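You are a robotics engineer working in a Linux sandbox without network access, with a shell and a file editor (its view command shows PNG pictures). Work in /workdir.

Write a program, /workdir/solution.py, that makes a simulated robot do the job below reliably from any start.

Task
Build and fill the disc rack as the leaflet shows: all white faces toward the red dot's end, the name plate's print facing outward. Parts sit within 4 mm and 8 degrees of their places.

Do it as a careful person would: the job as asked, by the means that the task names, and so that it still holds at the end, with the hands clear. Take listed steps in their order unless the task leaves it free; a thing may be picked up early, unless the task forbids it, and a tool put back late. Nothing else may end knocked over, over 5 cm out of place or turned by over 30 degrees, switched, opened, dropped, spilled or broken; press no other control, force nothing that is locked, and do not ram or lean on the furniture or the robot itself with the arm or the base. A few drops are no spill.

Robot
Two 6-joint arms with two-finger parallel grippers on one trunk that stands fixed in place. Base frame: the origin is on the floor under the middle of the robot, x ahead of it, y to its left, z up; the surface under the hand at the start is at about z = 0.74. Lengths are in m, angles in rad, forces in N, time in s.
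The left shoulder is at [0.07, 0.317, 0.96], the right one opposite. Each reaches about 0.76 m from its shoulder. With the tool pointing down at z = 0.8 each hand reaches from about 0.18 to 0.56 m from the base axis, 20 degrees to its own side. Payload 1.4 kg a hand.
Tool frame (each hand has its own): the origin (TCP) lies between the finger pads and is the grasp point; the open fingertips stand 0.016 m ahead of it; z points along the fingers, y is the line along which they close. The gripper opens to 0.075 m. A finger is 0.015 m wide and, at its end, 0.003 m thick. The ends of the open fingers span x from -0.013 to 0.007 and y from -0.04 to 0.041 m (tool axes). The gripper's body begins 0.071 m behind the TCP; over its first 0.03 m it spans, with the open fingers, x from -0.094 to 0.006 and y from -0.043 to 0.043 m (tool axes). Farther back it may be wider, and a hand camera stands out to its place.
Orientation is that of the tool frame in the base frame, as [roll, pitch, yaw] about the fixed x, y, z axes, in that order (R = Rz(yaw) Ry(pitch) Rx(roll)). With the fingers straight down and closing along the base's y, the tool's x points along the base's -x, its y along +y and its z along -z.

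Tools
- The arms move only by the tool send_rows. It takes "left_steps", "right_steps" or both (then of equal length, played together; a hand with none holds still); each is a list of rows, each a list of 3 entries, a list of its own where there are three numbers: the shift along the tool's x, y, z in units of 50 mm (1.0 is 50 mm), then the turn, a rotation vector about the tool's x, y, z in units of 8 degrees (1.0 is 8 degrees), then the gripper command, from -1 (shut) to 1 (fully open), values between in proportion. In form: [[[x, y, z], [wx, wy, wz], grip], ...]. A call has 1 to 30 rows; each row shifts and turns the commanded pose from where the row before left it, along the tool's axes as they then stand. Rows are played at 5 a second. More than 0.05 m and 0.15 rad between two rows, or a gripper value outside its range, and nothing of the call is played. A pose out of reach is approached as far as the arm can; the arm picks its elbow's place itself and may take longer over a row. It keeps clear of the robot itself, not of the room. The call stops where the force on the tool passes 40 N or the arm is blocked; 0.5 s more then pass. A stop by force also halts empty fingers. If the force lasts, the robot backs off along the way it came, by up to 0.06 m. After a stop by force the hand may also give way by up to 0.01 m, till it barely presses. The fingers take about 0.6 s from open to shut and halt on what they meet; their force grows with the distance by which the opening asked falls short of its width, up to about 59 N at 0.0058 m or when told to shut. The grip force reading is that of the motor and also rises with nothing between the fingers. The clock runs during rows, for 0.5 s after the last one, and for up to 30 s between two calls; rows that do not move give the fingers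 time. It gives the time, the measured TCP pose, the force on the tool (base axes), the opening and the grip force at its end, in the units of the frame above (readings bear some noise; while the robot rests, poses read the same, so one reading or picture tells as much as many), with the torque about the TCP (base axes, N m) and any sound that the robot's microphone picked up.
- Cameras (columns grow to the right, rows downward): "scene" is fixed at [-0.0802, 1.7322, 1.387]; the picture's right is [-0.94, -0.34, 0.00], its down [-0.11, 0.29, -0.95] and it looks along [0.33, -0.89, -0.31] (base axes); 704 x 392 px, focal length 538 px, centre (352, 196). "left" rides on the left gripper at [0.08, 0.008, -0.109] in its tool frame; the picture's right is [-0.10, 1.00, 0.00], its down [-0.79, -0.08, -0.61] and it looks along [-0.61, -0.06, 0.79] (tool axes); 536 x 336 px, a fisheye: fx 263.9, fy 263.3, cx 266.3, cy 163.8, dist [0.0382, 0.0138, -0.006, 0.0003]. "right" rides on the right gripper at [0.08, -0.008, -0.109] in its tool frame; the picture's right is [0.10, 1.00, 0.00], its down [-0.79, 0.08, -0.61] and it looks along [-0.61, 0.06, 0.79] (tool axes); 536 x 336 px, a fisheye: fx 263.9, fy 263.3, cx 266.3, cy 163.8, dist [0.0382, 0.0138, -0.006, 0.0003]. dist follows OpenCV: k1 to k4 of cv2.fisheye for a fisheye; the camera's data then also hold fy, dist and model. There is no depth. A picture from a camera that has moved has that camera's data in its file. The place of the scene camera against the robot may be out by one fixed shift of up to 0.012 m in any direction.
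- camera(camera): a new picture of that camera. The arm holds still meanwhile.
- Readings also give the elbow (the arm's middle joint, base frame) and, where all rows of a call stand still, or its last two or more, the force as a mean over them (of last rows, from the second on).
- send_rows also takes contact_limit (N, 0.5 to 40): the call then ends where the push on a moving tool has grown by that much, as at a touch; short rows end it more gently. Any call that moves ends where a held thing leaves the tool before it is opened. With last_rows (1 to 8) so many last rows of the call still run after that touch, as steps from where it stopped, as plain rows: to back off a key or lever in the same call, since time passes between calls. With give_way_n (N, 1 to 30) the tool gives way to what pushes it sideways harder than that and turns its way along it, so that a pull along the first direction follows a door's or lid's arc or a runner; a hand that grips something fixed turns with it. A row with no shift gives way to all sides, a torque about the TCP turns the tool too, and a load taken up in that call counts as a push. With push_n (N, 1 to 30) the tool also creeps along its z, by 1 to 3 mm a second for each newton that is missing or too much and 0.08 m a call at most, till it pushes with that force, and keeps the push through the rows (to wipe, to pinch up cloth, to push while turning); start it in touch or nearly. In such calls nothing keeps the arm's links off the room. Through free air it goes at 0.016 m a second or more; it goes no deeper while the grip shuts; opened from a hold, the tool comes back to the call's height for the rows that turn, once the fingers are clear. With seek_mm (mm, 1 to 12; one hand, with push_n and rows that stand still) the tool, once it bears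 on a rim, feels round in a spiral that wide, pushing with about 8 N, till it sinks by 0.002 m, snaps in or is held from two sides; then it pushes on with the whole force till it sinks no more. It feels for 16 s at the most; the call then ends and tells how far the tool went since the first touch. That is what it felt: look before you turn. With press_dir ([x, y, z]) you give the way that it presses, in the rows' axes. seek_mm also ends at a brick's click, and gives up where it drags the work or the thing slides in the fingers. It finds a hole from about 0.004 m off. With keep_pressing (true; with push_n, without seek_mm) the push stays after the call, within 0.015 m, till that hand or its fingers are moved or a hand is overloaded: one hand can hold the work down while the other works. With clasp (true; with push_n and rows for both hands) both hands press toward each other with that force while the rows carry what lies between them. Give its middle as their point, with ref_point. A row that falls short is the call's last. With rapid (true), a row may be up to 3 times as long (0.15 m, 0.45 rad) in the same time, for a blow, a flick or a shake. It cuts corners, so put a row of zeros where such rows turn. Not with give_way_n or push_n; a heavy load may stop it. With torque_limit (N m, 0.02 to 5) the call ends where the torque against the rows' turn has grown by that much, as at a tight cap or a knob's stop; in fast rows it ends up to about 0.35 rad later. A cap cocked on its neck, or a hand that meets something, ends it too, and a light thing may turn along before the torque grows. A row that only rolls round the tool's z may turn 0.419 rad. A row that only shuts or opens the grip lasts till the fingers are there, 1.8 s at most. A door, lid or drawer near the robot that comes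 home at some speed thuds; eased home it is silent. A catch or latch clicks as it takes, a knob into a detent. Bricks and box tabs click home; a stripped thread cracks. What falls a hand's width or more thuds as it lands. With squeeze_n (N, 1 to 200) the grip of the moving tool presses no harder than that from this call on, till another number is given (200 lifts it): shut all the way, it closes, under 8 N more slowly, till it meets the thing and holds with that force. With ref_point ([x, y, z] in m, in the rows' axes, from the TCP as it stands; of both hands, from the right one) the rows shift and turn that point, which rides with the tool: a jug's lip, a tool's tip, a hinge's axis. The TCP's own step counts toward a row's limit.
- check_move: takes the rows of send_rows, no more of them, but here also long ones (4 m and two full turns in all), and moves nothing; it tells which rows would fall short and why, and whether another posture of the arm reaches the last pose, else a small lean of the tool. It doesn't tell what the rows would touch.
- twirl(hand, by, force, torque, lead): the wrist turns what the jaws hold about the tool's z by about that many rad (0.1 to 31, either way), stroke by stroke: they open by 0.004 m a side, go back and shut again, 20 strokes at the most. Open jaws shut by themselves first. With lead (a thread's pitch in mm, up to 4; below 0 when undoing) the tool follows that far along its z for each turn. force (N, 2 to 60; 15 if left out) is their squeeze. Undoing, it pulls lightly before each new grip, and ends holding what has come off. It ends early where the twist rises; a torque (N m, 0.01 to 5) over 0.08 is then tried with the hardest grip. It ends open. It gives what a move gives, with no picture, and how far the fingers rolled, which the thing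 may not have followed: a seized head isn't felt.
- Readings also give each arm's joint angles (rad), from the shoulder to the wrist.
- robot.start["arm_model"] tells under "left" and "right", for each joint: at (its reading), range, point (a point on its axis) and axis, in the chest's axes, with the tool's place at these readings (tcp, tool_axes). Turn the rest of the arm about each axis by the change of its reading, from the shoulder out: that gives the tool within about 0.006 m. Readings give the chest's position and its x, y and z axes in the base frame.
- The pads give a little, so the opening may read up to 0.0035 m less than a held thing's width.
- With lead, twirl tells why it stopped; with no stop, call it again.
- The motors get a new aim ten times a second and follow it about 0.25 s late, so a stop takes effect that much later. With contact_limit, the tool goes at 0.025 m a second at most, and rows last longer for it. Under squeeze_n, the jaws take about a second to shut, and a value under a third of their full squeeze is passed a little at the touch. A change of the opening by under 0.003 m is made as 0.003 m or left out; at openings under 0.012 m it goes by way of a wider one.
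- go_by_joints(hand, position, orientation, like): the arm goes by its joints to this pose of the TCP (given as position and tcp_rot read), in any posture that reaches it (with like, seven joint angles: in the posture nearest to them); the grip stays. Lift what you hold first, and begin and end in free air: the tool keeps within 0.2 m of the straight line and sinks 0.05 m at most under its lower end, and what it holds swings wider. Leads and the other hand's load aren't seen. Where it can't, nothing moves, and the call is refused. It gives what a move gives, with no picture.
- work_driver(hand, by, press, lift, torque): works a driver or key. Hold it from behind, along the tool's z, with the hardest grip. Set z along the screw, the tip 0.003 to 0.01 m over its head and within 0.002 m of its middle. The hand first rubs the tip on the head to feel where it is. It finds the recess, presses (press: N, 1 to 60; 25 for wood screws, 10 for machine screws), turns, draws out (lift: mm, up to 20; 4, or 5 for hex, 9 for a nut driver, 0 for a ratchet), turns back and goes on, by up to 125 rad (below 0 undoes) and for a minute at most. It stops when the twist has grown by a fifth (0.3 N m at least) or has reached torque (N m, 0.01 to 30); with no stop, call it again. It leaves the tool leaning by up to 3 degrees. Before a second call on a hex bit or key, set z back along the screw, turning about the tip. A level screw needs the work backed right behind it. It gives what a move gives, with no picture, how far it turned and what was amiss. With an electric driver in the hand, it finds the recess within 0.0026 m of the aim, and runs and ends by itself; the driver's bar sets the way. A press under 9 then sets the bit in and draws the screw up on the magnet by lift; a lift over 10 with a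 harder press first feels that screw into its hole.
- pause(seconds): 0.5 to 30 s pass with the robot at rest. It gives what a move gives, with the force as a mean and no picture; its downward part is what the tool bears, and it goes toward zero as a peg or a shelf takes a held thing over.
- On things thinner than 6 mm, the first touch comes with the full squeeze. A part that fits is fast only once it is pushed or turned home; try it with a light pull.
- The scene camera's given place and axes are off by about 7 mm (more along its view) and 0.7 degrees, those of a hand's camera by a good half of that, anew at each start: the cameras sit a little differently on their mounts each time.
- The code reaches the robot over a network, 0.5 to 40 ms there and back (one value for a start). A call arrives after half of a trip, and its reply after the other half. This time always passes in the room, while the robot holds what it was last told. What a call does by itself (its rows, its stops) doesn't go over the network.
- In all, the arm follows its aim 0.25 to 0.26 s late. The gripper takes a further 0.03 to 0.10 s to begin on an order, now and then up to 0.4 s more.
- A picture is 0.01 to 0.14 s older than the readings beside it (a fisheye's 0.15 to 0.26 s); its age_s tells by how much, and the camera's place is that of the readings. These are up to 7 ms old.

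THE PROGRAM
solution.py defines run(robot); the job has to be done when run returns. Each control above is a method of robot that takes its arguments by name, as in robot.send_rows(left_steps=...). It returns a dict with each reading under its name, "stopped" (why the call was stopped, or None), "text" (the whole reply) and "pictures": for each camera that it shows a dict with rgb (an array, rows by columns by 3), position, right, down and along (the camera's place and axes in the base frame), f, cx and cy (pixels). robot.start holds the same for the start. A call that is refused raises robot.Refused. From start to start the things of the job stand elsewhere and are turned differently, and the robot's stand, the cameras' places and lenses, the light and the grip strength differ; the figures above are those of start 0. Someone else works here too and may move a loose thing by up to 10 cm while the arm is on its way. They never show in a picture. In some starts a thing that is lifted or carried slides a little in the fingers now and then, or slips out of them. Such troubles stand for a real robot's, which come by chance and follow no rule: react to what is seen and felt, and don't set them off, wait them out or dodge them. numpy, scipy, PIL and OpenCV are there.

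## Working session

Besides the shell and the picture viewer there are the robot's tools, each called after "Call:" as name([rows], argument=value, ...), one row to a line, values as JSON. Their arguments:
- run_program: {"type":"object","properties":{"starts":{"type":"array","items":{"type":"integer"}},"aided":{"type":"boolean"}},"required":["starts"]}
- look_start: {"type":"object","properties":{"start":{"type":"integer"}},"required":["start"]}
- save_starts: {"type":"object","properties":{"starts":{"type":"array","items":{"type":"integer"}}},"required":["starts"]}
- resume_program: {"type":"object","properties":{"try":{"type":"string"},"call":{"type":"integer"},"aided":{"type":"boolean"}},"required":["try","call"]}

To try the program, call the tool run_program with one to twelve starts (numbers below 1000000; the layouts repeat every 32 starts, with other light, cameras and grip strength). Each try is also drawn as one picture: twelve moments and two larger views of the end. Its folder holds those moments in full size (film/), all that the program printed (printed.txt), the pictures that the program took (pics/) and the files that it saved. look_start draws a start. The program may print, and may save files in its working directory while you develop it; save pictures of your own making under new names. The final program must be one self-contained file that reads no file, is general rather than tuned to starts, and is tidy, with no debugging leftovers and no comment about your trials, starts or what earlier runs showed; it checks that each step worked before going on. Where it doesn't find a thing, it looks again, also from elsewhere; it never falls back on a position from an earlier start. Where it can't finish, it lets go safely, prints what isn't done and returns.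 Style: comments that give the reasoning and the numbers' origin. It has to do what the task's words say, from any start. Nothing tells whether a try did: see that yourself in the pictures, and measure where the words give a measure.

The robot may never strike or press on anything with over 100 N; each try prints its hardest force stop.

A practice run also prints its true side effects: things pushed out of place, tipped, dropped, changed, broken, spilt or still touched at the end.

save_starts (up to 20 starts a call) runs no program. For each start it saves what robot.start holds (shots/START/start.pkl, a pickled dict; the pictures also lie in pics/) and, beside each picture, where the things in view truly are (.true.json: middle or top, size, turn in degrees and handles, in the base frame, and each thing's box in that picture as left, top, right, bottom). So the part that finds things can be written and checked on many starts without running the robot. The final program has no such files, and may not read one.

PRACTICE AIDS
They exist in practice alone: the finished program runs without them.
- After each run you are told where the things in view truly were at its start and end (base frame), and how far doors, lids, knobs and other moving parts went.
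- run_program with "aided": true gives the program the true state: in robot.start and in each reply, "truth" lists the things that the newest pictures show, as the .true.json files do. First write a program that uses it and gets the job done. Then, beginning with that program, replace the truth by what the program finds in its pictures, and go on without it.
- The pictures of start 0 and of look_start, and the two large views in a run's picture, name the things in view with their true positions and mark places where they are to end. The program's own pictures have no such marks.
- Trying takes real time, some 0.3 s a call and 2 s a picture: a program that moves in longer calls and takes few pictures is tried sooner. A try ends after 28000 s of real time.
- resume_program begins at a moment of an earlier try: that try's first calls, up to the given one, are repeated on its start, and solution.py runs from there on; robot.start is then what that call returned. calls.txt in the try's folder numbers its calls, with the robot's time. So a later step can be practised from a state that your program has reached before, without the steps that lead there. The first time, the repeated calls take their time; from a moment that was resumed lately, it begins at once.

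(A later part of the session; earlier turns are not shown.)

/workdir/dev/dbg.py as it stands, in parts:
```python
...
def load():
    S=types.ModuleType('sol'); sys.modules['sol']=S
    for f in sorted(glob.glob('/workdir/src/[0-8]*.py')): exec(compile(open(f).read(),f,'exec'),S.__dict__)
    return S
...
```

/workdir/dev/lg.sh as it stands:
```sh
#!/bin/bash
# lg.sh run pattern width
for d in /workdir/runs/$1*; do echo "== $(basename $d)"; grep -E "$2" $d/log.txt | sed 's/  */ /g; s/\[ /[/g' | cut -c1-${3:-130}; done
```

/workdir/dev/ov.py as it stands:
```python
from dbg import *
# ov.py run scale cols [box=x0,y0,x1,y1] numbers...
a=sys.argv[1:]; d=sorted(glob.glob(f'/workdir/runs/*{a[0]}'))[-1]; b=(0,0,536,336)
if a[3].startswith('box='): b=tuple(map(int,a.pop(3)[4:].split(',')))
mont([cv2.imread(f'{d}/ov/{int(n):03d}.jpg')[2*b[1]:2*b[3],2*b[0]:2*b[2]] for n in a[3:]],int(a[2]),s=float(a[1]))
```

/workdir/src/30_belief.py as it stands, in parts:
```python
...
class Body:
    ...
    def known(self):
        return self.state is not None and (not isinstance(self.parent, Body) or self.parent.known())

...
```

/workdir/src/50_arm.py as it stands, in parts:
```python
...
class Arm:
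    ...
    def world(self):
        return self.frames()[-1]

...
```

Call:
run_program(starts=[36,38,39,40,41,45,49,51,52,32,11,12])

```text
start 36: the program ran to its end; ended at 973 s after 771 calls; force stops 0; side effects: none; picture: runs/018_start36/film.png
truly, at the start (base frame, m): rack plinth middle [0.618, 0.208, 0.761], turned -104.0 degrees; rack rail middle [0.415, 0.208, 0.764], turned -100.0 degrees; divider middle [0.431, 0.545, 0.767], turned -80.0 degrees; divider middle [0.438, 0.51, 0.767], turned -80.0 degrees; divider middle [0.444, 0.474, 0.767], turned -80.0 degrees; divider middle [0.45, 0.439, 0.767], turned -80.0 degrees; divider middle [0.496, 0.557, 0.767], turned -80.0 degrees; divider middle [0.503, 0.521, 0.767], turned -80.0 degrees; divider middle [0.509, 0.486, 0.767], turned -80.0 degrees; name plate middle [0.559, 0.513, 0.761], turned -80.0 degrees; show disc middle [0.68, 0.0, 0.745], turned 83.0 degrees; show disc middle [0.448, -0.065, 0.745], turned -63.0 degrees; show disc middle [0.333, -0.142, 0.745], turned 41.0 degrees; show disc middle [0.492, 0.014, 0.745], turned -72.0 degrees; show disc middle [0.602, -0.081, 0.745], turned -95.0 degrees; show disc middle [0.458, -0.204, 0.745], turned -136.0 degrees
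truly, at the end (base frame, m): rack plinth middle [0.614, 0.208, 0.761], turned -104.0 degrees; rack rail middle [0.632, 0.203, 0.792], turned -104.0 degrees; divider middle [0.645, 0.26, 0.795], turned -104.0 degrees; divider middle [0.641, 0.241, 0.795], turned -104.0 degrees; divider middle [0.636, 0.222, 0.795], turned -104.0 degrees; name plate middle [0.574, 0.217, 0.774], turned -104.0 degrees; show disc middle [0.615, 0.137, 0.809], turned 166.0 degrees; show disc middle [0.639, 0.232, 0.809], turned 166.0 degrees; show disc middle [0.648, 0.27, 0.809], turned 166.0 degrees; show disc middle [0.63, 0.195, 0.809], turned 166.0 degrees; show disc middle [0.625, 0.176, 0.809], turned 166.0 degrees; show disc middle [0.643, 0.251, 0.809], turned -14.0 degrees; show disc middle [0.62, 0.156, 0.809], turned 166.0 degrees; show disc middle [0.634, 0.213, 0.809], turned 166.0 degrees; slotted block middle [0.492, 0.501, 0.748], turned -80.0 degrees
Trying again, as the rail is not where it was.
Trying again, as the plinth is not where it was.
Trying again, as the right hand stays 5 mm off its aim at the disc no. 2.
robot 973s, real 1095s, cpu 104s, 250 pictures

start 38: the program ran to its end; ended at 773 s after 634 calls; force stops 0; side effects: none; picture: runs/018_start38/film.png
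truly, at the start (base frame, m): rack plinth middle [0.461, 0.171, 0.761], turned -93.0 degrees; rack rail middle [0.288, 0.285, 0.764], turned -50.0 degrees; divider middle [0.431, 0.511, 0.767], turned -92.0 degrees; divider middle [0.43, 0.475, 0.767], turned -92.0 degrees; divider middle [0.429, 0.439, 0.767], turned -92.0 degrees; divider middle [0.428, 0.403, 0.767], turned -92.0 degrees; divider middle [0.497, 0.509, 0.767], turned -92.0 degrees; divider middle [0.496, 0.473, 0.767], turned -92.0 degrees; divider middle [0.495, 0.437, 0.767], turned -92.0 degrees; name plate middle [0.55, 0.453, 0.761], turned -92.0 degrees; show disc middle [0.571, 0.169, 0.745], turned -69.0 degrees; show disc middle [0.364, -0.091, 0.745], turned -59.0 degrees; show disc middle [0.346, 0.058, 0.745], turned 86.0 degrees; show disc middle [0.386, -0.013, 0.745], turned -92.0 degrees; show disc middle [0.448, -0.017, 0.745], turned -87.0 degrees; show disc middle [0.46, -0.147, 0.745], turned -58.0 degrees
truly, at the end (base frame, m): rack plinth middle [0.461, 0.171, 0.761], turned -93.0 degrees; rack rail middle [0.479, 0.17, 0.792], turned -93.0 degrees; divider middle [0.48, 0.209, 0.795], turned -93.0 degrees; divider middle [0.479, 0.189, 0.795], turned -93.0 degrees; divider middle [0.475, 0.112, 0.795], turned -93.0 degrees; name plate middle [0.55, 0.453, 0.761], turned -92.0 degrees; show disc middle [0.571, 0.169, 0.745], turned -69.0 degrees; show disc middle [0.482, 0.238, 0.809], turned 177.0 degrees; show disc middle [0.479, 0.18, 0.809], turned 177.0 degrees; show disc middle [0.481, 0.199, 0.809], turned 177.0 degrees; show disc middle [0.479, 0.161, 0.809], turned 177.0 degrees; show disc middle [0.481, 0.22, 0.809], turned -3.0 degrees; show disc middle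 [0.476, 0.121, 0.809], turned 177.0 degrees; show disc middle [0.477, 0.141, 0.809], turned -3.0 degrees; leaflet middle [0.738, 0.173, 0.873], turned -92.0 degrees; slotted block middle [0.482, 0.455, 0.748], turned -92.0 degrees
Trying again, as the disc no. 3 is not where it was.
Trying again, as the disc no. 3 is not where it was.
Trying again, as the disc no. 3 is not where it was.
Trying again, as the disc no. 3 is not where it was.
Trying again, as the disc no. 3 is not where it was.
Trying again, as the disc no. 3 is not where it was.
Trying again, as the disc no. 3 is not where it was.
Trying again, as the disc no. 3 is not where it was.
<run_path>.Setback: the disc no. 3 could not be put in
robot 773s, real 897s, cpu 107s, 210 pictures

start 39: the program ran to its end; ended at 431 s after 276 calls; force stops 0; side effects: rack divider is still touched; picture: runs/018_start39/film.png
truly, at the start (base frame, m): rack plinth middle [0.505, 0.232, 0.761], turned 93.0 degrees; rack rail middle [0.327, 0.296, 0.764], turned 134.0 degrees; divider middle [0.466, 0.547, 0.767], turned -77.0 degrees; divider middle [0.475, 0.512, 0.767], turned -77.0 degrees; divider middle [0.483, 0.477, 0.767], turned -77.0 degrees; divider middle [0.491, 0.442, 0.767], turned -77.0 degrees; divider middle [0.531, 0.562, 0.767], turned -77.0 degrees; divider middle [0.539, 0.527, 0.767], turned -77.0 degrees; divider middle [0.547, 0.492, 0.767], turned -77.0 degrees; name plate middle [0.596, 0.522, 0.761], turned -77.0 degrees; show disc middle [0.625, -0.232, 0.745], turned 48.0 degrees; show disc middle [0.405, -0.016, 0.745], turned -114.0 degrees; show disc middle [0.376, 0.078, 0.745], turned -58.0 degrees; show disc middle [0.524, 0.036, 0.745], turned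 -77.0 degrees; show disc middle [0.39, -0.109, 0.745], turned -87.0 degrees; show disc middle [0.311, -0.115, 0.745], turned -62.0 degrees
truly, at the end (base frame, m): rack plinth middle [0.505, 0.232, 0.761], turned 93.0 degrees; rack rail middle [0.487, 0.239, 0.798], turned 78.0 degrees; divider middle [0.473, 0.182, 0.8], turned -102.0 degrees; divider middle [0.477, 0.201, 0.8], turned -102.0 degrees; divider middle [0.301, 0.401, 0.954], turned -69.0 degrees; divider middle [0.491, 0.442, 0.767], turned -77.0 degrees; divider middle [0.531, 0.562, 0.767], turned -77.0 degrees; divider middle [0.539, 0.527, 0.767], turned -77.0 degrees; divider middle [0.547, 0.492, 0.767], turned -77.0 degrees; name plate middle [0.596, 0.522, 0.761], turned -77.0 degrees; show disc middle [0.625, -0.232, 0.745], turned 48.0 degrees; show disc middle [0.405, -0.016, 0.745], turned -114.0 degrees; show disc middle [0.376, 0.078, 0.745], turned -58.0 degrees; show disc middle [0.524, 0.036, 0.745], turned -77.0 degrees; show disc middle [0.39, -0.109, 0.745], turned -87.0 degrees; show disc middle [0.311, -0.115, 0.745], turned -62.0 degrees
Trying again, as the plinth is not where it was.
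Trying again, as the plinth is not where it was.
Trying again, as the plinth is not where it was.
Trying again, as the plinth is not where it was.
Trying again, as the plinth is not where it was.
Trying again, as the plinth is not where it was.
Trying again, as the plinth is not where it was.
Trying again, as not found: rail.
<run_path>.Setback: the divider no. 3 could not be put in
robot 431s, real 612s, cpu 137s, 94 pictures

start 40: the program ran to its end; ended at 14 s after 7 calls; force stops 0; side effects: none; picture: runs/018_start40/film.png
truly, at the start (base frame, m): rack plinth middle [0.516, 0.105, 0.761], turned -86.0 degrees; rack rail middle [0.323, 0.18, 0.764], turned -48.0 degrees; divider middle [0.429, 0.442, 0.767], turned -77.0 degrees; divider middle [0.437, 0.407, 0.767], turned -77.0 degrees; divider middle [0.445, 0.372, 0.767], turned -77.0 degrees; divider middle [0.454, 0.337, 0.767], turned -77.0 degrees; divider middle [0.493, 0.457, 0.767], turned -77.0 degrees; divider middle [0.501, 0.422, 0.767], turned -77.0 degrees; divider middle [0.51, 0.387, 0.767], turned -77.0 degrees; name plate middle [0.558, 0.417, 0.761], turned -77.0 degrees; show disc middle [0.748, -0.266, 0.745], turned 124.0 degrees; show disc middle [0.411, -0.151, 0.745], turned -65.0 degrees; show disc middle [0.333, 0.024, 0.745], turned 105.0 degrees; show disc middle [0.492, -0.088, 0.745], turned -90.0 degrees; show disc middle [0.508, -0.214, 0.745], turned -116.0 degrees; show disc middle [0.398, -0.051, 0.745], turned -172.0 degrees
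truly, at the end (base frame, m): rack plinth middle [0.516, 0.105, 0.761], turned -86.0 degrees; rack rail middle [0.323, 0.18, 0.764], turned -48.0 degrees; divider middle [0.429, 0.442, 0.767], turned -77.0 degrees; divider middle [0.437, 0.407, 0.767], turned -77.0 degrees; divider middle [0.445, 0.372, 0.767], turned -77.0 degrees; divider middle [0.454, 0.337, 0.767], turned -77.0 degrees; divider middle [0.493, 0.457, 0.767], turned -77.0 degrees; divider middle [0.501, 0.422, 0.767], turned -77.0 degrees; divider middle [0.51, 0.387, 0.767], turned -77.0 degrees; name plate middle [0.558, 0.417, 0.761], turned -77.0 degrees; show disc middle [0.748, -0.266, 0.745], turned 124.0 degrees; show disc middle [0.411, -0.151, 0.745], turned -65.0 degrees; show disc middle [0.333, 0.024, 0.745], turned 105.0 degrees; show disc middle [0.492, -0.088, 0.745], turned -90.0 degrees; show disc middle [0.508, -0.214, 0.745], turned -116.0 degrees; show disc middle [0.398, -0.051, 0.745], turned -172.0 degrees
numpy.linalg.LinAlgError: SVD did not converge
robot 14s, real 31s, cpu 6s, 4 pictures

start 41: the program ran to its end; ended at 145 s after 78 calls; force stops 0; side effects: none; picture: runs/018_start41/film.png
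truly, at the start (base frame, m): rack plinth middle [0.422, 0.23, 0.761], turned -91.0 degrees; rack rail middle [0.222, 0.202, 0.764], turned -121.0 degrees; divider middle [0.324, 0.534, 0.767], turned -72.0 degrees; divider middle [0.336, 0.5, 0.767], turned -72.0 degrees; divider middle [0.347, 0.465, 0.767], turned -72.0 degrees; divider middle [0.358, 0.431, 0.767], turned -72.0 degrees; divider middle [0.387, 0.554, 0.767], turned -72.0 degrees; divider middle [0.398, 0.52, 0.767], turned -72.0 degrees; divider middle [0.41, 0.486, 0.767], turned -72.0 degrees; name plate middle [0.455, 0.52, 0.761], turned -72.0 degrees; show disc middle [0.254, -0.019, 0.745], turned -20.0 degrees; show disc middle [0.18, -0.032, 0.745], turned -102.0 degrees; show disc middle [0.369, -0.186, 0.745], turned -22.0 degrees; show disc middle [0.401, 0.021, 0.745], turned -70.0 degrees; show disc middle [0.343, -0.096, 0.745], turned -70.0 degrees; show disc middle [0.24, -0.159, 0.745], turned -92.0 degrees
truly, at the end (base frame, m): rack plinth middle [0.422, 0.23, 0.761], turned -91.0 degrees; rack rail middle [0.368, 0.015, 0.77], turned 122.0 degrees; divider middle [0.324, 0.534, 0.767], turned -72.0 degrees; divider middle [0.336, 0.5, 0.767], turned -72.0 degrees; divider middle [0.347, 0.465, 0.767], turned -72.0 degrees; divider middle [0.358, 0.431, 0.767], turned -72.0 degrees; divider middle [0.387, 0.554, 0.767], turned -72.0 degrees; divider middle [0.398, 0.52, 0.767], turned -72.0 degrees; divider middle [0.41, 0.486, 0.767], turned -72.0 degrees; name plate middle [0.455, 0.52, 0.761], turned -72.0 degrees; show disc middle [0.254, -0.019, 0.745], turned -20.0 degrees; show disc middle [0.18, -0.032, 0.745], turned -102.0 degrees; show disc middle [0.369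, -0.186, 0.745], turned -22.0 degrees; show disc middle [0.403, 0.022, 0.745], turned -70.0 degrees; show disc middle [0.343, -0.096, 0.745], turned -70.0 degrees; show disc middle [0.24, -0.159, 0.745], turned -92.0 degrees
Trying again, as the rail is not where it was.
Trying again, as the rail is not where it was.
Trying again, as the rail is not where it was.
Trying again, as the rail is not where it was.
Trying again, as the rail is not where it was.
Trying again, as the rail is not where it was.
Trying again, as the rail is not where it was.
<run_path>.Setback: the rail could not be put in
robot 145s, real 175s, cpu 37s, 24 pictures

start 45: the program ran to its end; ended at 1044 s after 846 calls; force stops 0; side effects: none; picture: runs/018_start45/film.png
truly, at the start (base frame, m): rack plinth middle [0.655, 0.172, 0.761], turned -92.0 degrees; rack rail middle [0.444, 0.154, 0.764], turned 32.0 degrees; divider middle [0.383, 0.406, 0.767], turned -74.0 degrees; divider middle [0.393, 0.372, 0.767], turned -74.0 degrees; divider middle [0.402, 0.337, 0.767], turned -74.0 degrees; divider middle [0.412, 0.302, 0.767], turned -74.0 degrees; divider middle [0.447, 0.424, 0.767], turned -74.0 degrees; divider middle [0.456, 0.389, 0.767], turned -74.0 degrees; divider middle [0.466, 0.355, 0.767], turned -74.0 degrees; name plate middle [0.513, 0.386, 0.761], turned -74.0 degrees; show disc middle [0.37, -0.012, 0.745], turned -114.0 degrees; show disc middle [0.504, -0.102, 0.745], turned -58.0 degrees; show disc middle [0.414, -0.278, 0.745], turned -141.0 degrees; show disc middle [0.489, 0.031, 0.745], turned -70.0 degrees; show disc middle [0.628, -0.107, 0.745], turned -64.0 degrees; show disc middle [0.573, -0.334, 0.745], turned 57.0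 degrees
truly, at the end (base frame, m): rack plinth middle [0.602, 0.158, 0.761], turned -91.0 degrees; rack rail middle [0.62, 0.158, 0.792], turned 89.0 degrees; divider middle [0.62, 0.158, 0.795], turned -91.0 degrees; divider middle [0.62, 0.139, 0.795], turned -91.0 degrees; divider middle [0.619, 0.119, 0.795], turned -91.0 degrees; divider middle [0.619, 0.1, 0.795], turned -91.0 degrees; name plate middle [0.56, 0.158, 0.774], turned -91.0 degrees; show disc middle [0.621, 0.208, 0.809], turned -1.0 degrees; show disc middle [0.62, 0.188, 0.809], turned 179.0 degrees; show disc middle [0.622, 0.227, 0.809], turned -1.0 degrees; show disc middle [0.62, 0.128, 0.809], turned 179.0 degrees; show disc middle [0.619, 0.11, 0.809], turned 179.0 degrees; show disc middle [0.619, 0.148, 0.809], turned 179.0 degrees; show disc middle [0.619, 0.089, 0.809], turned 179.0 degrees; show disc middle [0.619, 0.167, 0.809], turned -1.0 degrees; slotted block middle [0.448, 0.368, 0.748], turned -74.0 degrees
Trying again, as the plinth is not where it was.
robot 1044s, real 1183s, cpu 121s, 277 pictures

start 49: the program ran to its end; ended at 440 s after 408 calls; force stops 0; side effects: none; picture: runs/018_start49/film.png
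truly, at the start (base frame, m): rack plinth middle [0.458, 0.109, 0.761], turned -75.0 degrees; rack rail middle [0.296, 0.402, 0.764], turned 75.0 degrees; divider middle [0.445, 0.451, 0.767], turned -99.0 degrees; divider middle [0.44, 0.415, 0.767], turned -99.0 degrees; divider middle [0.434, 0.38, 0.767], turned -99.0 degrees; divider middle [0.429, 0.344, 0.767], turned -99.0 degrees; divider middle [0.511, 0.441, 0.767], turned -99.0 degrees; divider middle [0.505, 0.405, 0.767], turned -99.0 degrees; divider middle [0.5, 0.37, 0.767], turned -99.0 degrees; name plate middle [0.556, 0.379, 0.761], turned -99.0 degrees; show disc middle [0.199, -0.059, 0.745], turned 95.0 degrees; show disc middle [0.371, -0.147, 0.745], turned -76.0 degrees; show disc middle [0.213, -0.193, 0.745], turned -143.0 degrees; show disc middle [0.442, -0.099, 0.745], turned -91.0 degrees; show disc middle [0.463, -0.178, 0.745], turned -68.0 degrees; show disc middle [0.333, -0.308, 0.745], turned 98.0 degrees
truly, at the end (base frame, m): rack plinth middle [0.458, 0.109, 0.761], turned -75.0 degrees; rack rail middle [0.475, 0.114, 0.792], turned 105.0 degrees; divider middle [0.46, 0.17, 0.795], turned -75.0 degrees; divider middle [0.465, 0.151, 0.795], turned -75.0 degrees; divider middle [0.47, 0.133, 0.795], turned -75.0 degrees; divider middle [0.475, 0.114, 0.795], turned -75.0 degrees; divider middle [0.48, 0.095, 0.795], turned -75.0 degrees; divider middle [0.485, 0.076, 0.795], turned -75.0 degrees; divider middle [0.49, 0.057, 0.795], turned -75.0 degrees; name plate middle [0.556, 0.379, 0.761], turned -99.0 degrees; show disc middle [0.199, -0.059, 0.745], turned 95.0 degrees; show disc middle [0.371, -0.147, 0.745], turned -76.0 degrees; show disc middle [0.213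, -0.193, 0.745], turned -143.0 degrees; show disc middle [0.442, -0.099, 0.745], turned -91.0 degrees; show disc middle [0.463, -0.178, 0.745], turned -68.0 degrees; show disc middle [0.333, -0.308, 0.745], turned 98.0 degrees
Trying again, as the right hand stays 13 mm off its aim at the disc no. 7.
Trying again, as the right hand stays 19 mm off its aim at the disc no. 7.
Trying again, as the right hand stays 19 mm off its aim at the disc no. 7.
Trying again, as the right hand stays 19 mm off its aim at the disc no. 7.
Trying again, as the right hand stays 22 mm off its aim at the disc no. 7.
Trying again, as the right hand stays 22 mm off its aim at the disc no. 7.
Trying again, as the right hand stays 21 mm off its aim at the disc no. 7.
Trying again, as the right hand stays 21 mm off its aim at the disc no. 7.
<run_path>.Setback: the disc no. 7 could not be put in
robot 440s, real 580s, cpu 69s, 137 pictures

start 51: the program ran to its end; ended at 818 s after 654 calls; force stops 0; side effects: none; picture: runs/018_start51/film.png
truly, at the start (base frame, m): rack plinth middle [0.565, 0.102, 0.761], turned 90.0 degrees; rack rail middle [0.456, 0.19, 0.764], turned -93.0 degrees; divider middle [0.412, 0.462, 0.767], turned -88.0 degrees; divider middle [0.413, 0.426, 0.767], turned -88.0 degrees; divider middle [0.414, 0.39, 0.767], turned -88.0 degrees; divider middle [0.416, 0.355, 0.767], turned -88.0 degrees; divider middle [0.478, 0.465, 0.767], turned -88.0 degrees; divider middle [0.479, 0.429, 0.767], turned -88.0 degrees; divider middle [0.48, 0.393, 0.767], turned -88.0 degrees; name plate middle [0.534, 0.413, 0.761], turned -88.0 degrees; show disc middle [0.369, 0.176, 0.745], turned 155.0 degrees; show disc middle [0.419, -0.13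, 0.745], turned -66.0 degrees; show disc middle [0.603, -0.257, 0.745], turned 139.0 degrees; show disc middle [0.378, 0.021, 0.745], turned -85.0 degrees; show disc middle [0.488, -0.129, 0.745], turned -88.0 degrees; show disc middle [0.267, -0.142, 0.745], turned 160.0 degrees
truly, at the end (base frame, m): rack plinth middle [0.512, 0.108, 0.761], turned 90.0 degrees; rack rail middle [0.494, 0.108, 0.792], turned -90.0 degrees; divider middle [0.494, 0.05, 0.795], turned -90.0 degrees; divider middle [0.493, 0.069, 0.795], turned -90.0 degrees; divider middle [0.493, 0.089, 0.795], turned -90.0 degrees; divider middle [0.493, 0.108, 0.795], turned -90.0 degrees; name plate middle [0.554, 0.108, 0.774], turned 89.0 degrees; show disc middle [0.494, 0.158, 0.809], turned 0.0 degrees; show disc middle [0.493, 0.059, 0.809], turned -1.0 degrees; show disc middle [0.494, 0.117, 0.809], turned 0.0 degrees; show disc middle [0.493, 0.079, 0.809], turned 0.0 degrees; show disc middle [0.494, 0.099, 0.809], turned 0.0 degrees; show disc middle [0.494, 0.04, 0.809], turned 180.0 degrees; show disc middle [0.493, 0.138, 0.809], turned 0.0 degrees; show disc middle [0.494, 0.177, 0.809], turned 0.0 degrees; slotted block middle [0.466, 0.41, 0.748], turned -88.0 degrees
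robot 818s, real 926s, cpu 95s, 216 pictures

start 52: the program ran to its end; ended at 1027 s after 845 calls; force stops 0; side effects: none; picture: runs/018_start52/film.png
truly, at the start (base frame, m): rack plinth middle [0.603, 0.171, 0.761], turned -97.0 degrees; rack rail middle [0.41, 0.155, 0.764], turned -45.0 degrees; divider middle [0.424, 0.483, 0.767], turned -84.0 degrees; divider middle [0.427, 0.448, 0.767], turned -84.0 degrees; divider middle [0.431, 0.412, 0.767], turned -84.0 degrees; divider middle [0.434, 0.376, 0.767], turned -84.0 degrees; divider middle [0.489, 0.49, 0.767], turned -84.0 degrees; divider middle [0.493, 0.454, 0.767], turned -84.0 degrees; divider middle [0.496, 0.418, 0.767], turned -84.0 degrees; name plate middle [0.548, 0.442, 0.761], turned -84.0 degrees; show disc middle [0.37, 0.009, 0.745], turned -151.0 degrees; show disc middle [0.424, -0.072, 0.745], turned -114.0 degrees; show disc middle [0.63, -0.147, 0.745], turned 2.0 degrees; show disc middle [0.507, -0.024, 0.745], turned -84.0 degrees; show disc middle [0.482, -0.142, 0.745], turned -97.0 degrees; show disc middle [0.725, -0.068, 0.745], turned 173.0 degrees
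truly, at the end (base frame, m): rack plinth middle [0.601, 0.171, 0.761], turned -97.0 degrees; rack rail middle [0.619, 0.169, 0.792], turned -97.0 degrees; divider middle [0.626, 0.227, 0.795], turned -97.0 degrees; divider middle [0.623, 0.207, 0.795], turned -97.0 degrees; divider middle [0.621, 0.188, 0.795], turned -97.0 degrees; divider middle [0.619, 0.168, 0.795], turned -97.0 degrees; divider middle [0.616, 0.149, 0.795], turned -97.0 degrees; divider middle [0.614, 0.13, 0.795], turned -97.0 degrees; divider middle [0.612, 0.111, 0.795], turned -97.0 degrees; name plate middle [0.548, 0.442, 0.761], turned -84.0 degrees; show disc middle [0.623, 0.198, 0.809], turned -7.0 degrees; show disc middle [0.624, 0.218, 0.809], turned -8.0 degrees; show disc middle [0.612, 0.12, 0.809], turned 173.0 degrees; show disc middle [0.617, 0.159, 0.809], turned 173.0 degrees; show disc middle [0.62, 0.179, 0.809], turned 173.0 degrees; show disc middle [0.725, -0.068, 0.745], turned 173.0 degrees
Trying again, as the divider no. 7 does not go in.
Trying again, as the divider no. 7 does not go in.
Trying again, as the right hand stays 4 mm off its aim at the disc no. 2.
Trying again, as the right hand stays 6 mm off its aim at the disc no. 2.
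<run_path>.Setback: the disc no. 2 could not be put in
robot 1027s, real 1169s, cpu 114s, 279 pictures

start 32: the program ran to its end; ended at 778 s after 619 calls; force stops 0; side effects: none; picture: runs/018_start32/film.png
truly, at the start (base frame, m): rack plinth middle [0.496, 0.232, 0.761], turned -103.0 degrees; rack rail middle [0.295, 0.183, 0.764], turned 71.0 degrees; divider middle [0.393, 0.561, 0.767], turned -52.0 degrees; divider middle [0.415, 0.532, 0.767], turned -52.0 degrees; divider middle [0.437, 0.504, 0.767], turned -52.0 degrees; divider middle [0.46, 0.476, 0.767], turned -52.0 degrees; divider middle [0.445, 0.601, 0.767], turned -52.0 degrees; divider middle [0.467, 0.573, 0.767], turned -52.0 degrees; divider middle [0.489, 0.545, 0.767], turned -52.0 degrees; name plate middle [0.521, 0.592, 0.761], turned -52.0 degrees; show disc middle [0.477, -0.176, 0.745], turned 44.0 degrees; show disc middle [0.32, -0.074, 0.745], turned -112.0 degrees; show disc middle [0.357, 0.014, 0.745], turned -73.0 degrees; show disc middle [0.427, 0.025, 0.745], turned -72.0 degrees; show disc middle [0.411, -0.087, 0.745], turned -81.0 degrees; show disc middle [0.271, 0.019, 0.745], turned 87.0 degrees
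truly, at the end (base frame, m): rack plinth middle [0.496, 0.232, 0.761], turned -103.0 degrees; rack rail middle [0.513, 0.228, 0.792], turned 77.0 degrees; divider middle [0.525, 0.285, 0.795], turned -103.0 degrees; divider middle [0.521, 0.266, 0.795], turned -103.0 degrees; divider middle [0.517, 0.247, 0.795], turned -103.0 degrees; divider middle [0.512, 0.228, 0.795], turned -103.0 degrees; name plate middle [0.455, 0.241, 0.774], turned -103.0 degrees; show disc middle [0.511, 0.219, 0.809], turned 167.0 degrees; show disc middle [0.527, 0.295, 0.809], turned 167.0 degrees; show disc middle [0.515, 0.238, 0.809], turned -13.0 degrees; show disc middle [0.506, 0.199, 0.809], turned 167.0 degrees; show disc middle [0.519, 0.257, 0.809], turned 167.0 degrees; show disc middle [0.524, 0.276, 0.809], turned 167.0 degrees; show disc middle [0.502, 0.18, 0.809], turned 167.0 degrees; show disc middle [0.497, 0.163, 0.809], turned -13.0 degrees; slotted block middle [0.467, 0.55, 0.748], turned -52.0 degrees
robot 778s, real 901s, cpu 82s, 202 pictures

start 11: the program ran to its end; ended at 985 s after 804 calls; force stops 0; side effects: none; picture: runs/018_start11/film.png
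truly, at the start (base frame, m): rack plinth middle [0.575, 0.28, 0.761], turned -90.0 degrees; rack rail middle [0.409, 0.293, 0.764], turned 66.0 degrees; divider middle [0.414, 0.612, 0.767], turned -102.0 degrees; divider middle [0.406, 0.577, 0.767], turned -102.0 degrees; divider middle [0.399, 0.542, 0.767], turned -102.0 degrees; divider middle [0.392, 0.507, 0.767], turned -102.0 degrees; divider middle [0.478, 0.599, 0.767], turned -102.0 degrees; divider middle [0.471, 0.564, 0.767], turned -102.0 degrees; divider middle [0.464, 0.529, 0.767], turned -102.0 degrees; name plate middle [0.52, 0.535, 0.761], turned -102.0 degrees; show disc middle [0.53, -0.122, 0.745], turned 171.0 degrees; show disc middle [0.394, -0.012, 0.745], turned -119.0 degrees; show disc middle [0.349, 0.125, 0.745], turned 92.0 degrees; show disc middle [0.439, 0.121, 0.745], turned -98.0 degrees; show disc middle [0.49, 0.019, 0.745], turned -103.0 degrees; show disc middle [0.414, -0.088, 0.745], turned 95.0 degrees
truly, at the end (base frame, m): rack plinth middle [0.575, 0.28, 0.761], turned -90.0 degrees; rack rail middle [0.593, 0.28, 0.792], turned 90.0 degrees; divider middle [0.593, 0.3, 0.795], turned -90.0 degrees; divider middle [0.593, 0.28, 0.795], turned -90.0 degrees; divider middle [0.593, 0.261, 0.795], turned -90.0 degrees; divider middle [0.593, 0.241, 0.795], turned -90.0 degrees; divider middle [0.593, 0.222, 0.795], turned -90.0 degrees; name plate middle [0.52, 0.535, 0.761], turned -102.0 degrees; show disc middle [0.593, 0.309, 0.809], turned 180.0 degrees; show disc middle [0.592, 0.33, 0.809], turned 0.0 degrees; show disc middle [0.593, 0.289, 0.809], turned 180.0 degrees; show disc middle [0.593, 0.251, 0.809], turned 180.0 degrees; show disc middle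 [0.593, 0.27, 0.809], turned 180.0 degrees; show disc middle [0.593, 0.349, 0.809], turned 180.0 degrees; show disc middle [0.593, 0.231, 0.809], turned 0.0 degrees; show disc middle [0.691, 0.246, 0.745], turned 38.0 degrees
Trying again, as the disc no. 8 is not where it was.
Trying again, as the disc no. 8 is not where it was.
Trying again, as the disc no. 8 is not where it was.
Trying again, as the disc no. 8 is not where it was.
Trying again, as the disc no. 8 is not where it was.
Trying again, as the disc no. 8 is not where it was.
Trying again, as the disc no. 8 is not where it was.
Trying again, as the disc no. 8 is not where it was.
<run_path>.Setback: the disc no. 8 could not be put in
robot 985s, real 1121s, cpu 124s, 270 pictures

start 12: the program ran to its end; ended at 752 s after 596 calls; force stops 0; side effects: none; picture: runs/018_start12/film.png
truly, at the start (base frame, m): rack plinth middle [0.48, 0.303, 0.761], turned 80.0 degrees; rack rail middle [0.308, 0.323, 0.764], turned 111.0 degrees; divider middle [0.287, 0.611, 0.767], turned -72.0 degrees; divider middle [0.298, 0.577, 0.767], turned -72.0 degrees; divider middle [0.309, 0.543, 0.767], turned -72.0 degrees; divider middle [0.321, 0.509, 0.767], turned -72.0 degrees; divider middle [0.35, 0.632, 0.767], turned -72.0 degrees; divider middle [0.361, 0.598, 0.767], turned -72.0 degrees; divider middle [0.372, 0.563, 0.767], turned -72.0 degrees; name plate middle [0.418, 0.597, 0.761], turned -72.0 degrees; show disc middle [0.298, 0.103, 0.745], turned 24.0 degrees; show disc middle [0.304, 0.023, 0.745], turned -116.0 degrees; show disc middle [0.22, 0.025, 0.745], turned 149.0 degrees; show disc middle [0.422, 0.101, 0.745], turned -117.0 degrees; show disc middle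 [0.449, 0.014, 0.745], turned -95.0 degrees; show disc middle [0.639, 0.001, 0.745], turned -42.0 degrees
truly, at the end (base frame, m): rack plinth middle [0.48, 0.303, 0.761], turned 80.0 degrees; rack rail middle [0.462, 0.306, 0.792], turned 80.0 degrees; divider middle [0.462, 0.306, 0.795], turned -100.0 degrees; divider middle [0.465, 0.325, 0.795], turned -100.0 degrees; divider middle [0.469, 0.344, 0.795], turned -100.0 degrees; divider middle [0.472, 0.364, 0.795], turned -100.0 degrees; name plate middle [0.522, 0.295, 0.774], turned 80.0 degrees; show disc middle [0.46, 0.296, 0.809], turned 170.0 degrees; show disc middle [0.453, 0.258, 0.809], turned -10.0 degrees; show disc middle [0.449, 0.239, 0.809], turned 169.0 degrees; show disc middle [0.468, 0.335, 0.809], turned -10.0 degrees; show disc middle [0.464, 0.315, 0.809], turned -10.0 degrees; show disc middle [0.474, 0.374, 0.809], turned 170.0 degrees; show disc middle [0.471, 0.354, 0.809], turned -10.0 degrees; show disc middle [0.457, 0.278, 0.809], turned 170.0 degrees; slotted block middle [0.354, 0.576, 0.748], turned -72.0 degrees
robot 752s, real 837s, cpu 81s, 194 pictures
```

```bash
cd /workdir
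rm -rf runs/00* runs/01[0-4]*; dev/lg.sh 018_start39 . 125 | head -26; tail -12 runs/018_start40/log.txt | grep -E "in (fit|rough|recog|take|search)" | cut -c1-120; dev/lg.sh 018_start41 . 125 | head -22
```

```text
== 018_start39
9s c4 p3 stock 5 discs lost lef:0.97 rig:0.97 lef:0.97 pli:0.91 pli:0.76 pli:0.64 pli:0.55 hol:0.00 hol:0.00 hol:0.00 hol:0.7
20s c8 p4 stock 0 discs lost rig:0.98 pli:0.98 hol:0.80 rai:0.00 dis:0.98 dis:1.00 dis:1.00 dis:0.88 dis:0.00 dis:1.00 dis:0.
20s c8 p4 PLAN rail left 0.25 left 0.13 5 5 
28s c12 p5 SHIFTED rail rai:0.00 rai:0.78
28s c12 p5 aim rail [-0.4 18.1 -0.1 -0. -0.1 -0.2] 
30s c14 p6 aim rail [-0.7 0.2 -0.1 -0.1 0.3 0.4] rai:0.80
33s c17 p7 aim rail [0.8 -0.2 -0.6 0.1 -0. -0. ] rai:0.74 rai:0.00
34s c19 p8 aim rail [0.5 -0.7 1. 0.2 -0.1 -0.1] rai:0.76 rai:0.00
43s c25 p9 aim plinth [-0.8 -2.7 -1. 0.5 -0.7 0.6] pli:0.88 rai:0.84
45s c28 p10 aim plinth [-3.3 1.2 -2.5 -0.2 -0.5 -0.5] pli:0.83 rai:0.83
46s c30 p11 aim plinth [-0.3 1.5 -0. -0.2 -0. -0.4] pli:0.87 rai:0.81
48s c32 p12 aim plinth [-0.7 -0.7 0.2 -0.1 0.1 -0.1] pli:0.86 rai:0.84
50s c34 p13 A rail [0.85 0.27 -5.85] [-0.24 0.2 0.19] [0. 0.6 0.4] [-0.04 -0.06 -0.05] pli:0.86 rai:0.81
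52s c36 p14 C rail [0.56 0.34 -14.03] [0.08 0.1 0.3 ] [6.7 -2.1 2.1] [-0.08 -0.06 -0.04] pli:0.85 rai:0.83
55s c40 p15 SEATED rail 0.87 pli:0.86
55s c40 p15 PLAN divider no. 1 left 0.09 left 0.09 22 22 
60s c43 p16 aim divider no. 1 [0.3 2.6 -1.2 -0.8 -0.2 -0.4] hol:0.77 hol:0.00
62s c45 p17 aim divider no. 1 [0. 0.1 1.6 -0.7 -0.1 -0.4] hol:0.78 hol:0.00
64s c47 p18 aim divider no. 1 [-1.4 -1.7 -0.4 -0.2 -0.6 -0. ] hol:0.80 hol:0.00
66s c50 p19 aim divider no. 1 [-0.2 -0.9 -1.5 0.2 -0.1 0.3] hol:0.81
74s c56 p20 aim rail [0.8 -2.3 1.5 0.1 -0.6 0.5] pli:0.87 div:0.80
76s c58 p21 aim rail [0.9 0.2 0.9 0.1 0.8 0.5] pli:0.84 div:0.88
80s c60 p22 A divider no. 1 [0.06 0.28 -7.64] [-1.19 0.97 -0.11] [-6.6 1.8 0.3] [-0.66 -0.14 -0.37] pli:0.82 div:0.81
81s c62 p23 C divider no. 1 [-0.1 0.33 -18.42] [1.4 -0. 0.2] [7.2 -2.9 4.3] [-0.19 -0.08 -0.35] pli:0.81 div:0.81
85s c66 p24 SEATED divider no. 1 0.92 pli:0.84
  File "solution.py", line 627, in fit
  File "solution.py", line 594, in rough_step
== 018_start41
9s c4 p3 stock 6 discs lost lef:0.93 rig:0.98 lef:0.95 pli:0.74 pli:0.79 pli:0.63 pli:0.00 hol:0.00 hol:0.00 hol:0.00 hol:0.7
19s c8 p4 stock 2 discs lost rig:0.98 pli:0.92 hol:0.83 rai:0.78 rai:0.79 rai:0.78 rai:0.56 dis:0.91 dis:0.00 dis:1.00 dis:0.
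25s c11 p5 stock 0 discs lost rig:0.97 pli:0.75 hol:0.00 rai:0.82 dis:0.99 dis:0.00 dis:0.89 dis:1.00 dis:0.98 dis:0.86 dis:0
25s c11 p5 RELAY rail right 
31s c14 p6 aim rail [-7. 0.7 -0.9 -0.1 -0.8 -0.2] rai:0.82
34s c17 p7 aim rail [-0.6 -1. -1.8 0.1 0.2 0.2] rai:0.76 rai:0.00
35s c19 p8 aim rail [0.6 0.3 -0.8 -0. 0.3 0.3] rai:0.77 rai:0.00
37s c22 p9 aim rail [1.9 -0.3 1.3 0.2 0.2 -0. ] rai:0.72 rai:0.00
51s c30 p9 PLAN rail left 0.36 left 0.12 5 5 
60s c34 p10 SETBACK the rail is not where it was rai:0.00 rai:0.00
65s c37 p11 stock 0 discs lost lef:0.96 pli:0.98 hol:0.00 rai:0.65 rai:0.65 rai:0.64 rai:0.65 dis:0.91 dis:0.00 dis:0.69 dis:
65s c37 p11 PLAN rail left 0.34 left 0.12 5 5 
72s c40 p12 SETBACK the rail is not where it was rai:0.00 rai:0.00
77s c43 p13 stock 1 discs lost lef:0.95 pli:0.99 hol:0.00 rai:0.00 rai:0.00 rai:0.00 rai:0.00 dis:0.94 dis:0.00 dis:0.66 dis:
82s c46 p14 stock 1 discs lost lef:0.93 pli:0.96 hol:0.00 rai:0.00 rai:0.00 rai:0.00 rai:0.00 dis:0.75 dis:0.00 dis:0.67 dis:
92s c50 p15 stock 0 discs lost rig:0.98 pli:0.85 hol:0.81 rai:0.58 rai:0.58 rai:0.58 rai:0.00 dis:0.89 dis:0.00 dis:1.00 dis:
92s c50 p15 PLAN rail left 0.34 left 0.12 5 5 
102s c54 p16 SETBACK the rail is not where it was rai:0.00 rai:0.00
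107s c57 p17 stock 0 discs lost lef:0.95 pli:0.98 hol:0.00 rai:0.56 rai:0.56 rai:0.00 rai:0.00 dis:0.88 dis:0.00 dis:0.69 dis
107s c57 p17 PLAN rail left 0.34 left 0.12 5 5 
113s c60 p18 SETBACK the rail is not where it was rai:0.00 rai:0.00
```

```bash
cd /workdir && dev/lg.sh 018_start39 . 125 | sed -n '27,52p'; python3 dev/ov.py 018_start41 .6 2 4 5 9 11
```

```text
85s c66 p24 PLAN divider no. 2 left 0.08 left 0.08 22 22 
90s c69 p25 aim divider no. 2 [1. 1. -1.2 -0.1 0.3 -0.2] hol:0.78 hol:0.00
92s c71 p26 aim divider no. 2 [0.9 1.5 2.2 -0.2 0.1 -0.1] hol:0.76 hol:0.00
93s c73 p27 aim divider no. 2 [-0.1 1.7 -1.1 -0.2 -0.1 0.2] hol:0.75 hol:0.00
96s c76 p28 aim divider no. 2 [-1.1 1. -2.4 0. -0.5 0. ] hol:0.79 hol:0.00
97s c78 p29 aim divider no. 2 [-0.6 0.6 -0. 0. 0. -0.4] hol:0.76 hol:0.00
106s c84 p30 aim rail [0.4 -0.3 1.5 -0.1 -0. -0.2] pli:0.86 div:0.74 div:0.00
108s c86 p31 aim rail [0.4 -0.9 -0.4 0.4 -0. 0.6] pli:0.83 div:0.81
111s c88 p32 A divider no. 2 [-0.42 0.27 -9.1 ] [-1.4 0.01 0.44] [-7.1 1.3 -0.4] [-0.85 -0.23 -0.28] pli:0.83 div:0.82
113s c90 p33 C divider no. 2 [0.14 -0.28 -17.42] [-0.15 -0.07 0.2 ] [-2.1 0.6 2.5] [-0.84 -0.16 -0.3 ] pli:0.82 div:0.78
116s c94 p34 SEATED divider no. 2 0.88 pli:0.83
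116s c94 p34 PLAN divider no. 3 left 0.06 left 0.07 22 22 
120s c97 p35 aim divider no. 3 [0.9 -1. 0.4 0.5 -0.1 0.1] hol:0.81
122s c99 p36 aim divider no. 3 [-0.5 0.4 0.4 -0. -0.4 -0.2] hol:0.84
124s c102 p37 aim divider no. 3 [-0.9 0.2 -0.7 -0.2 -0.1 -0.2] hol:0.81
132s c108 p38 aim rail [1. 0.3 1.6 0.3 -1.1 0.1] pli:0.82 div:0.66 div:0.00
133s c110 p39 aim rail [-0.2 -1. 1.7 0.3 1. 0.4] pli:0.80 div:0.75 div:0.00
135s c112 p40 aim rail [0.8 0.4 -1.8 0.1 0.5 0.1] pli:0.80 div:0.72 div:0.00
138s c114 p41 A divider no. 3 [0. -0.39 -9.1 ] [-0.71 0.21 -0.03] [-6.5 0.9 -0.3] [-1.15 -0.13 -0.67] pli:0.79 pli:0.00 div:0
141s c116 p42 SLID divider no. 3 [0.2 2.1 6.1 -8.4 0. 0.1] pli:0.79 pli:0.00 div:0.67 div:0.91
141s c116 p42 C divider no. 3 [0.08 -2.24 -11.15] [-7.93 -0.13 -0.22] [5.2 -1.4 0.9] [0. 0. 0.] 
143s c118 p43 C divider no. 3 [-0.1 -1.43 -12.62] [-0.11 -1.07 0.03] [4.9 -0.6 9.6] [0.2 -0.11 0.21] pli:0.67 pli:0.00 div:0.
145s c120 p44 C divider no. 3 [0.05 -1.49 -12.72] [-0.42 -0.21 -0.16] [-4.5 1.7 15.7] [0.31 -0.05 0.21] pli:0.68 pli:0.00 div
149s c124 p45 aim rail [-1.1 -0.5 2.5 0.3 -2.1 -0.1] pli:0.78 pli:0.00 div:0.74 div:0.00
151s c126 p46 aim rail [-0.2 0.4 -0.8 -0.1 0.2 -0.1] pli:0.76 pli:0.00 div:0.73 div:0.00
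155s c128 p47 A divider no. 3 [-1. 4.64 1.66] [2.18 0.17 0.06] [-5.9 0.5 14.2] [1.02 0.29 0.15] pli:0.81 div:0.77
```

View /workdir/v/m.png

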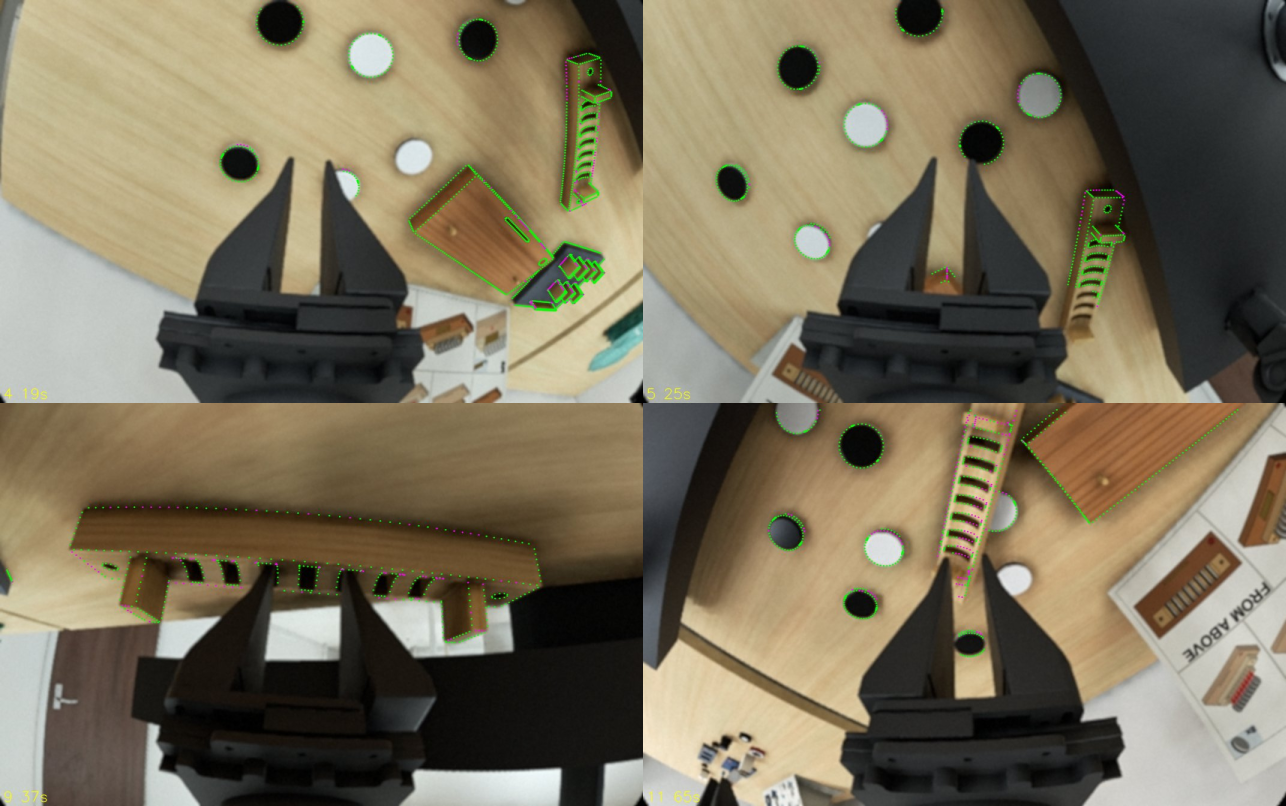

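```bash
cd /workdir && cat > dev/bel.py <<'E'
from dbg import *
S=load(); from sol import *
d=sorted(glob.glob(f'/workdir/runs/*{sys.argv[1]}'))[-1]
for n in sys.argv[2:]:
    arm,p=pickle.load(open(f'{d}/ov/{int(n):03d}.pkl','rb')); j=arm.belief.job
    print(n,*[(x.world()[:2,3]*1e3).round().astype(int) if x.known() else None for x in j.discs])
E
python3 dev/bel.py 018_start41 4 5 6 9; python3 dev/ov.py 018_start39 1 3 box=170,70,370,220 37 38 40 41 42 44
```

```text
4 [ 507 -150] [902 587] None None None None None None
5 [ 509 -147] [905 593] [330 -94] [246 -11] [ 351 -185] [475 -29] None None
6 [ 517 -153] [896 595] [ 337 -104] [251 -23] [ 360 -195] [480 -36] [176 -33] [ 231 -163]
9 [ 518 -153] [896 596] [ 338 -104] [252 -23] [ 361 -195] [480 -36] [177 -33] [ 232 -163]
```

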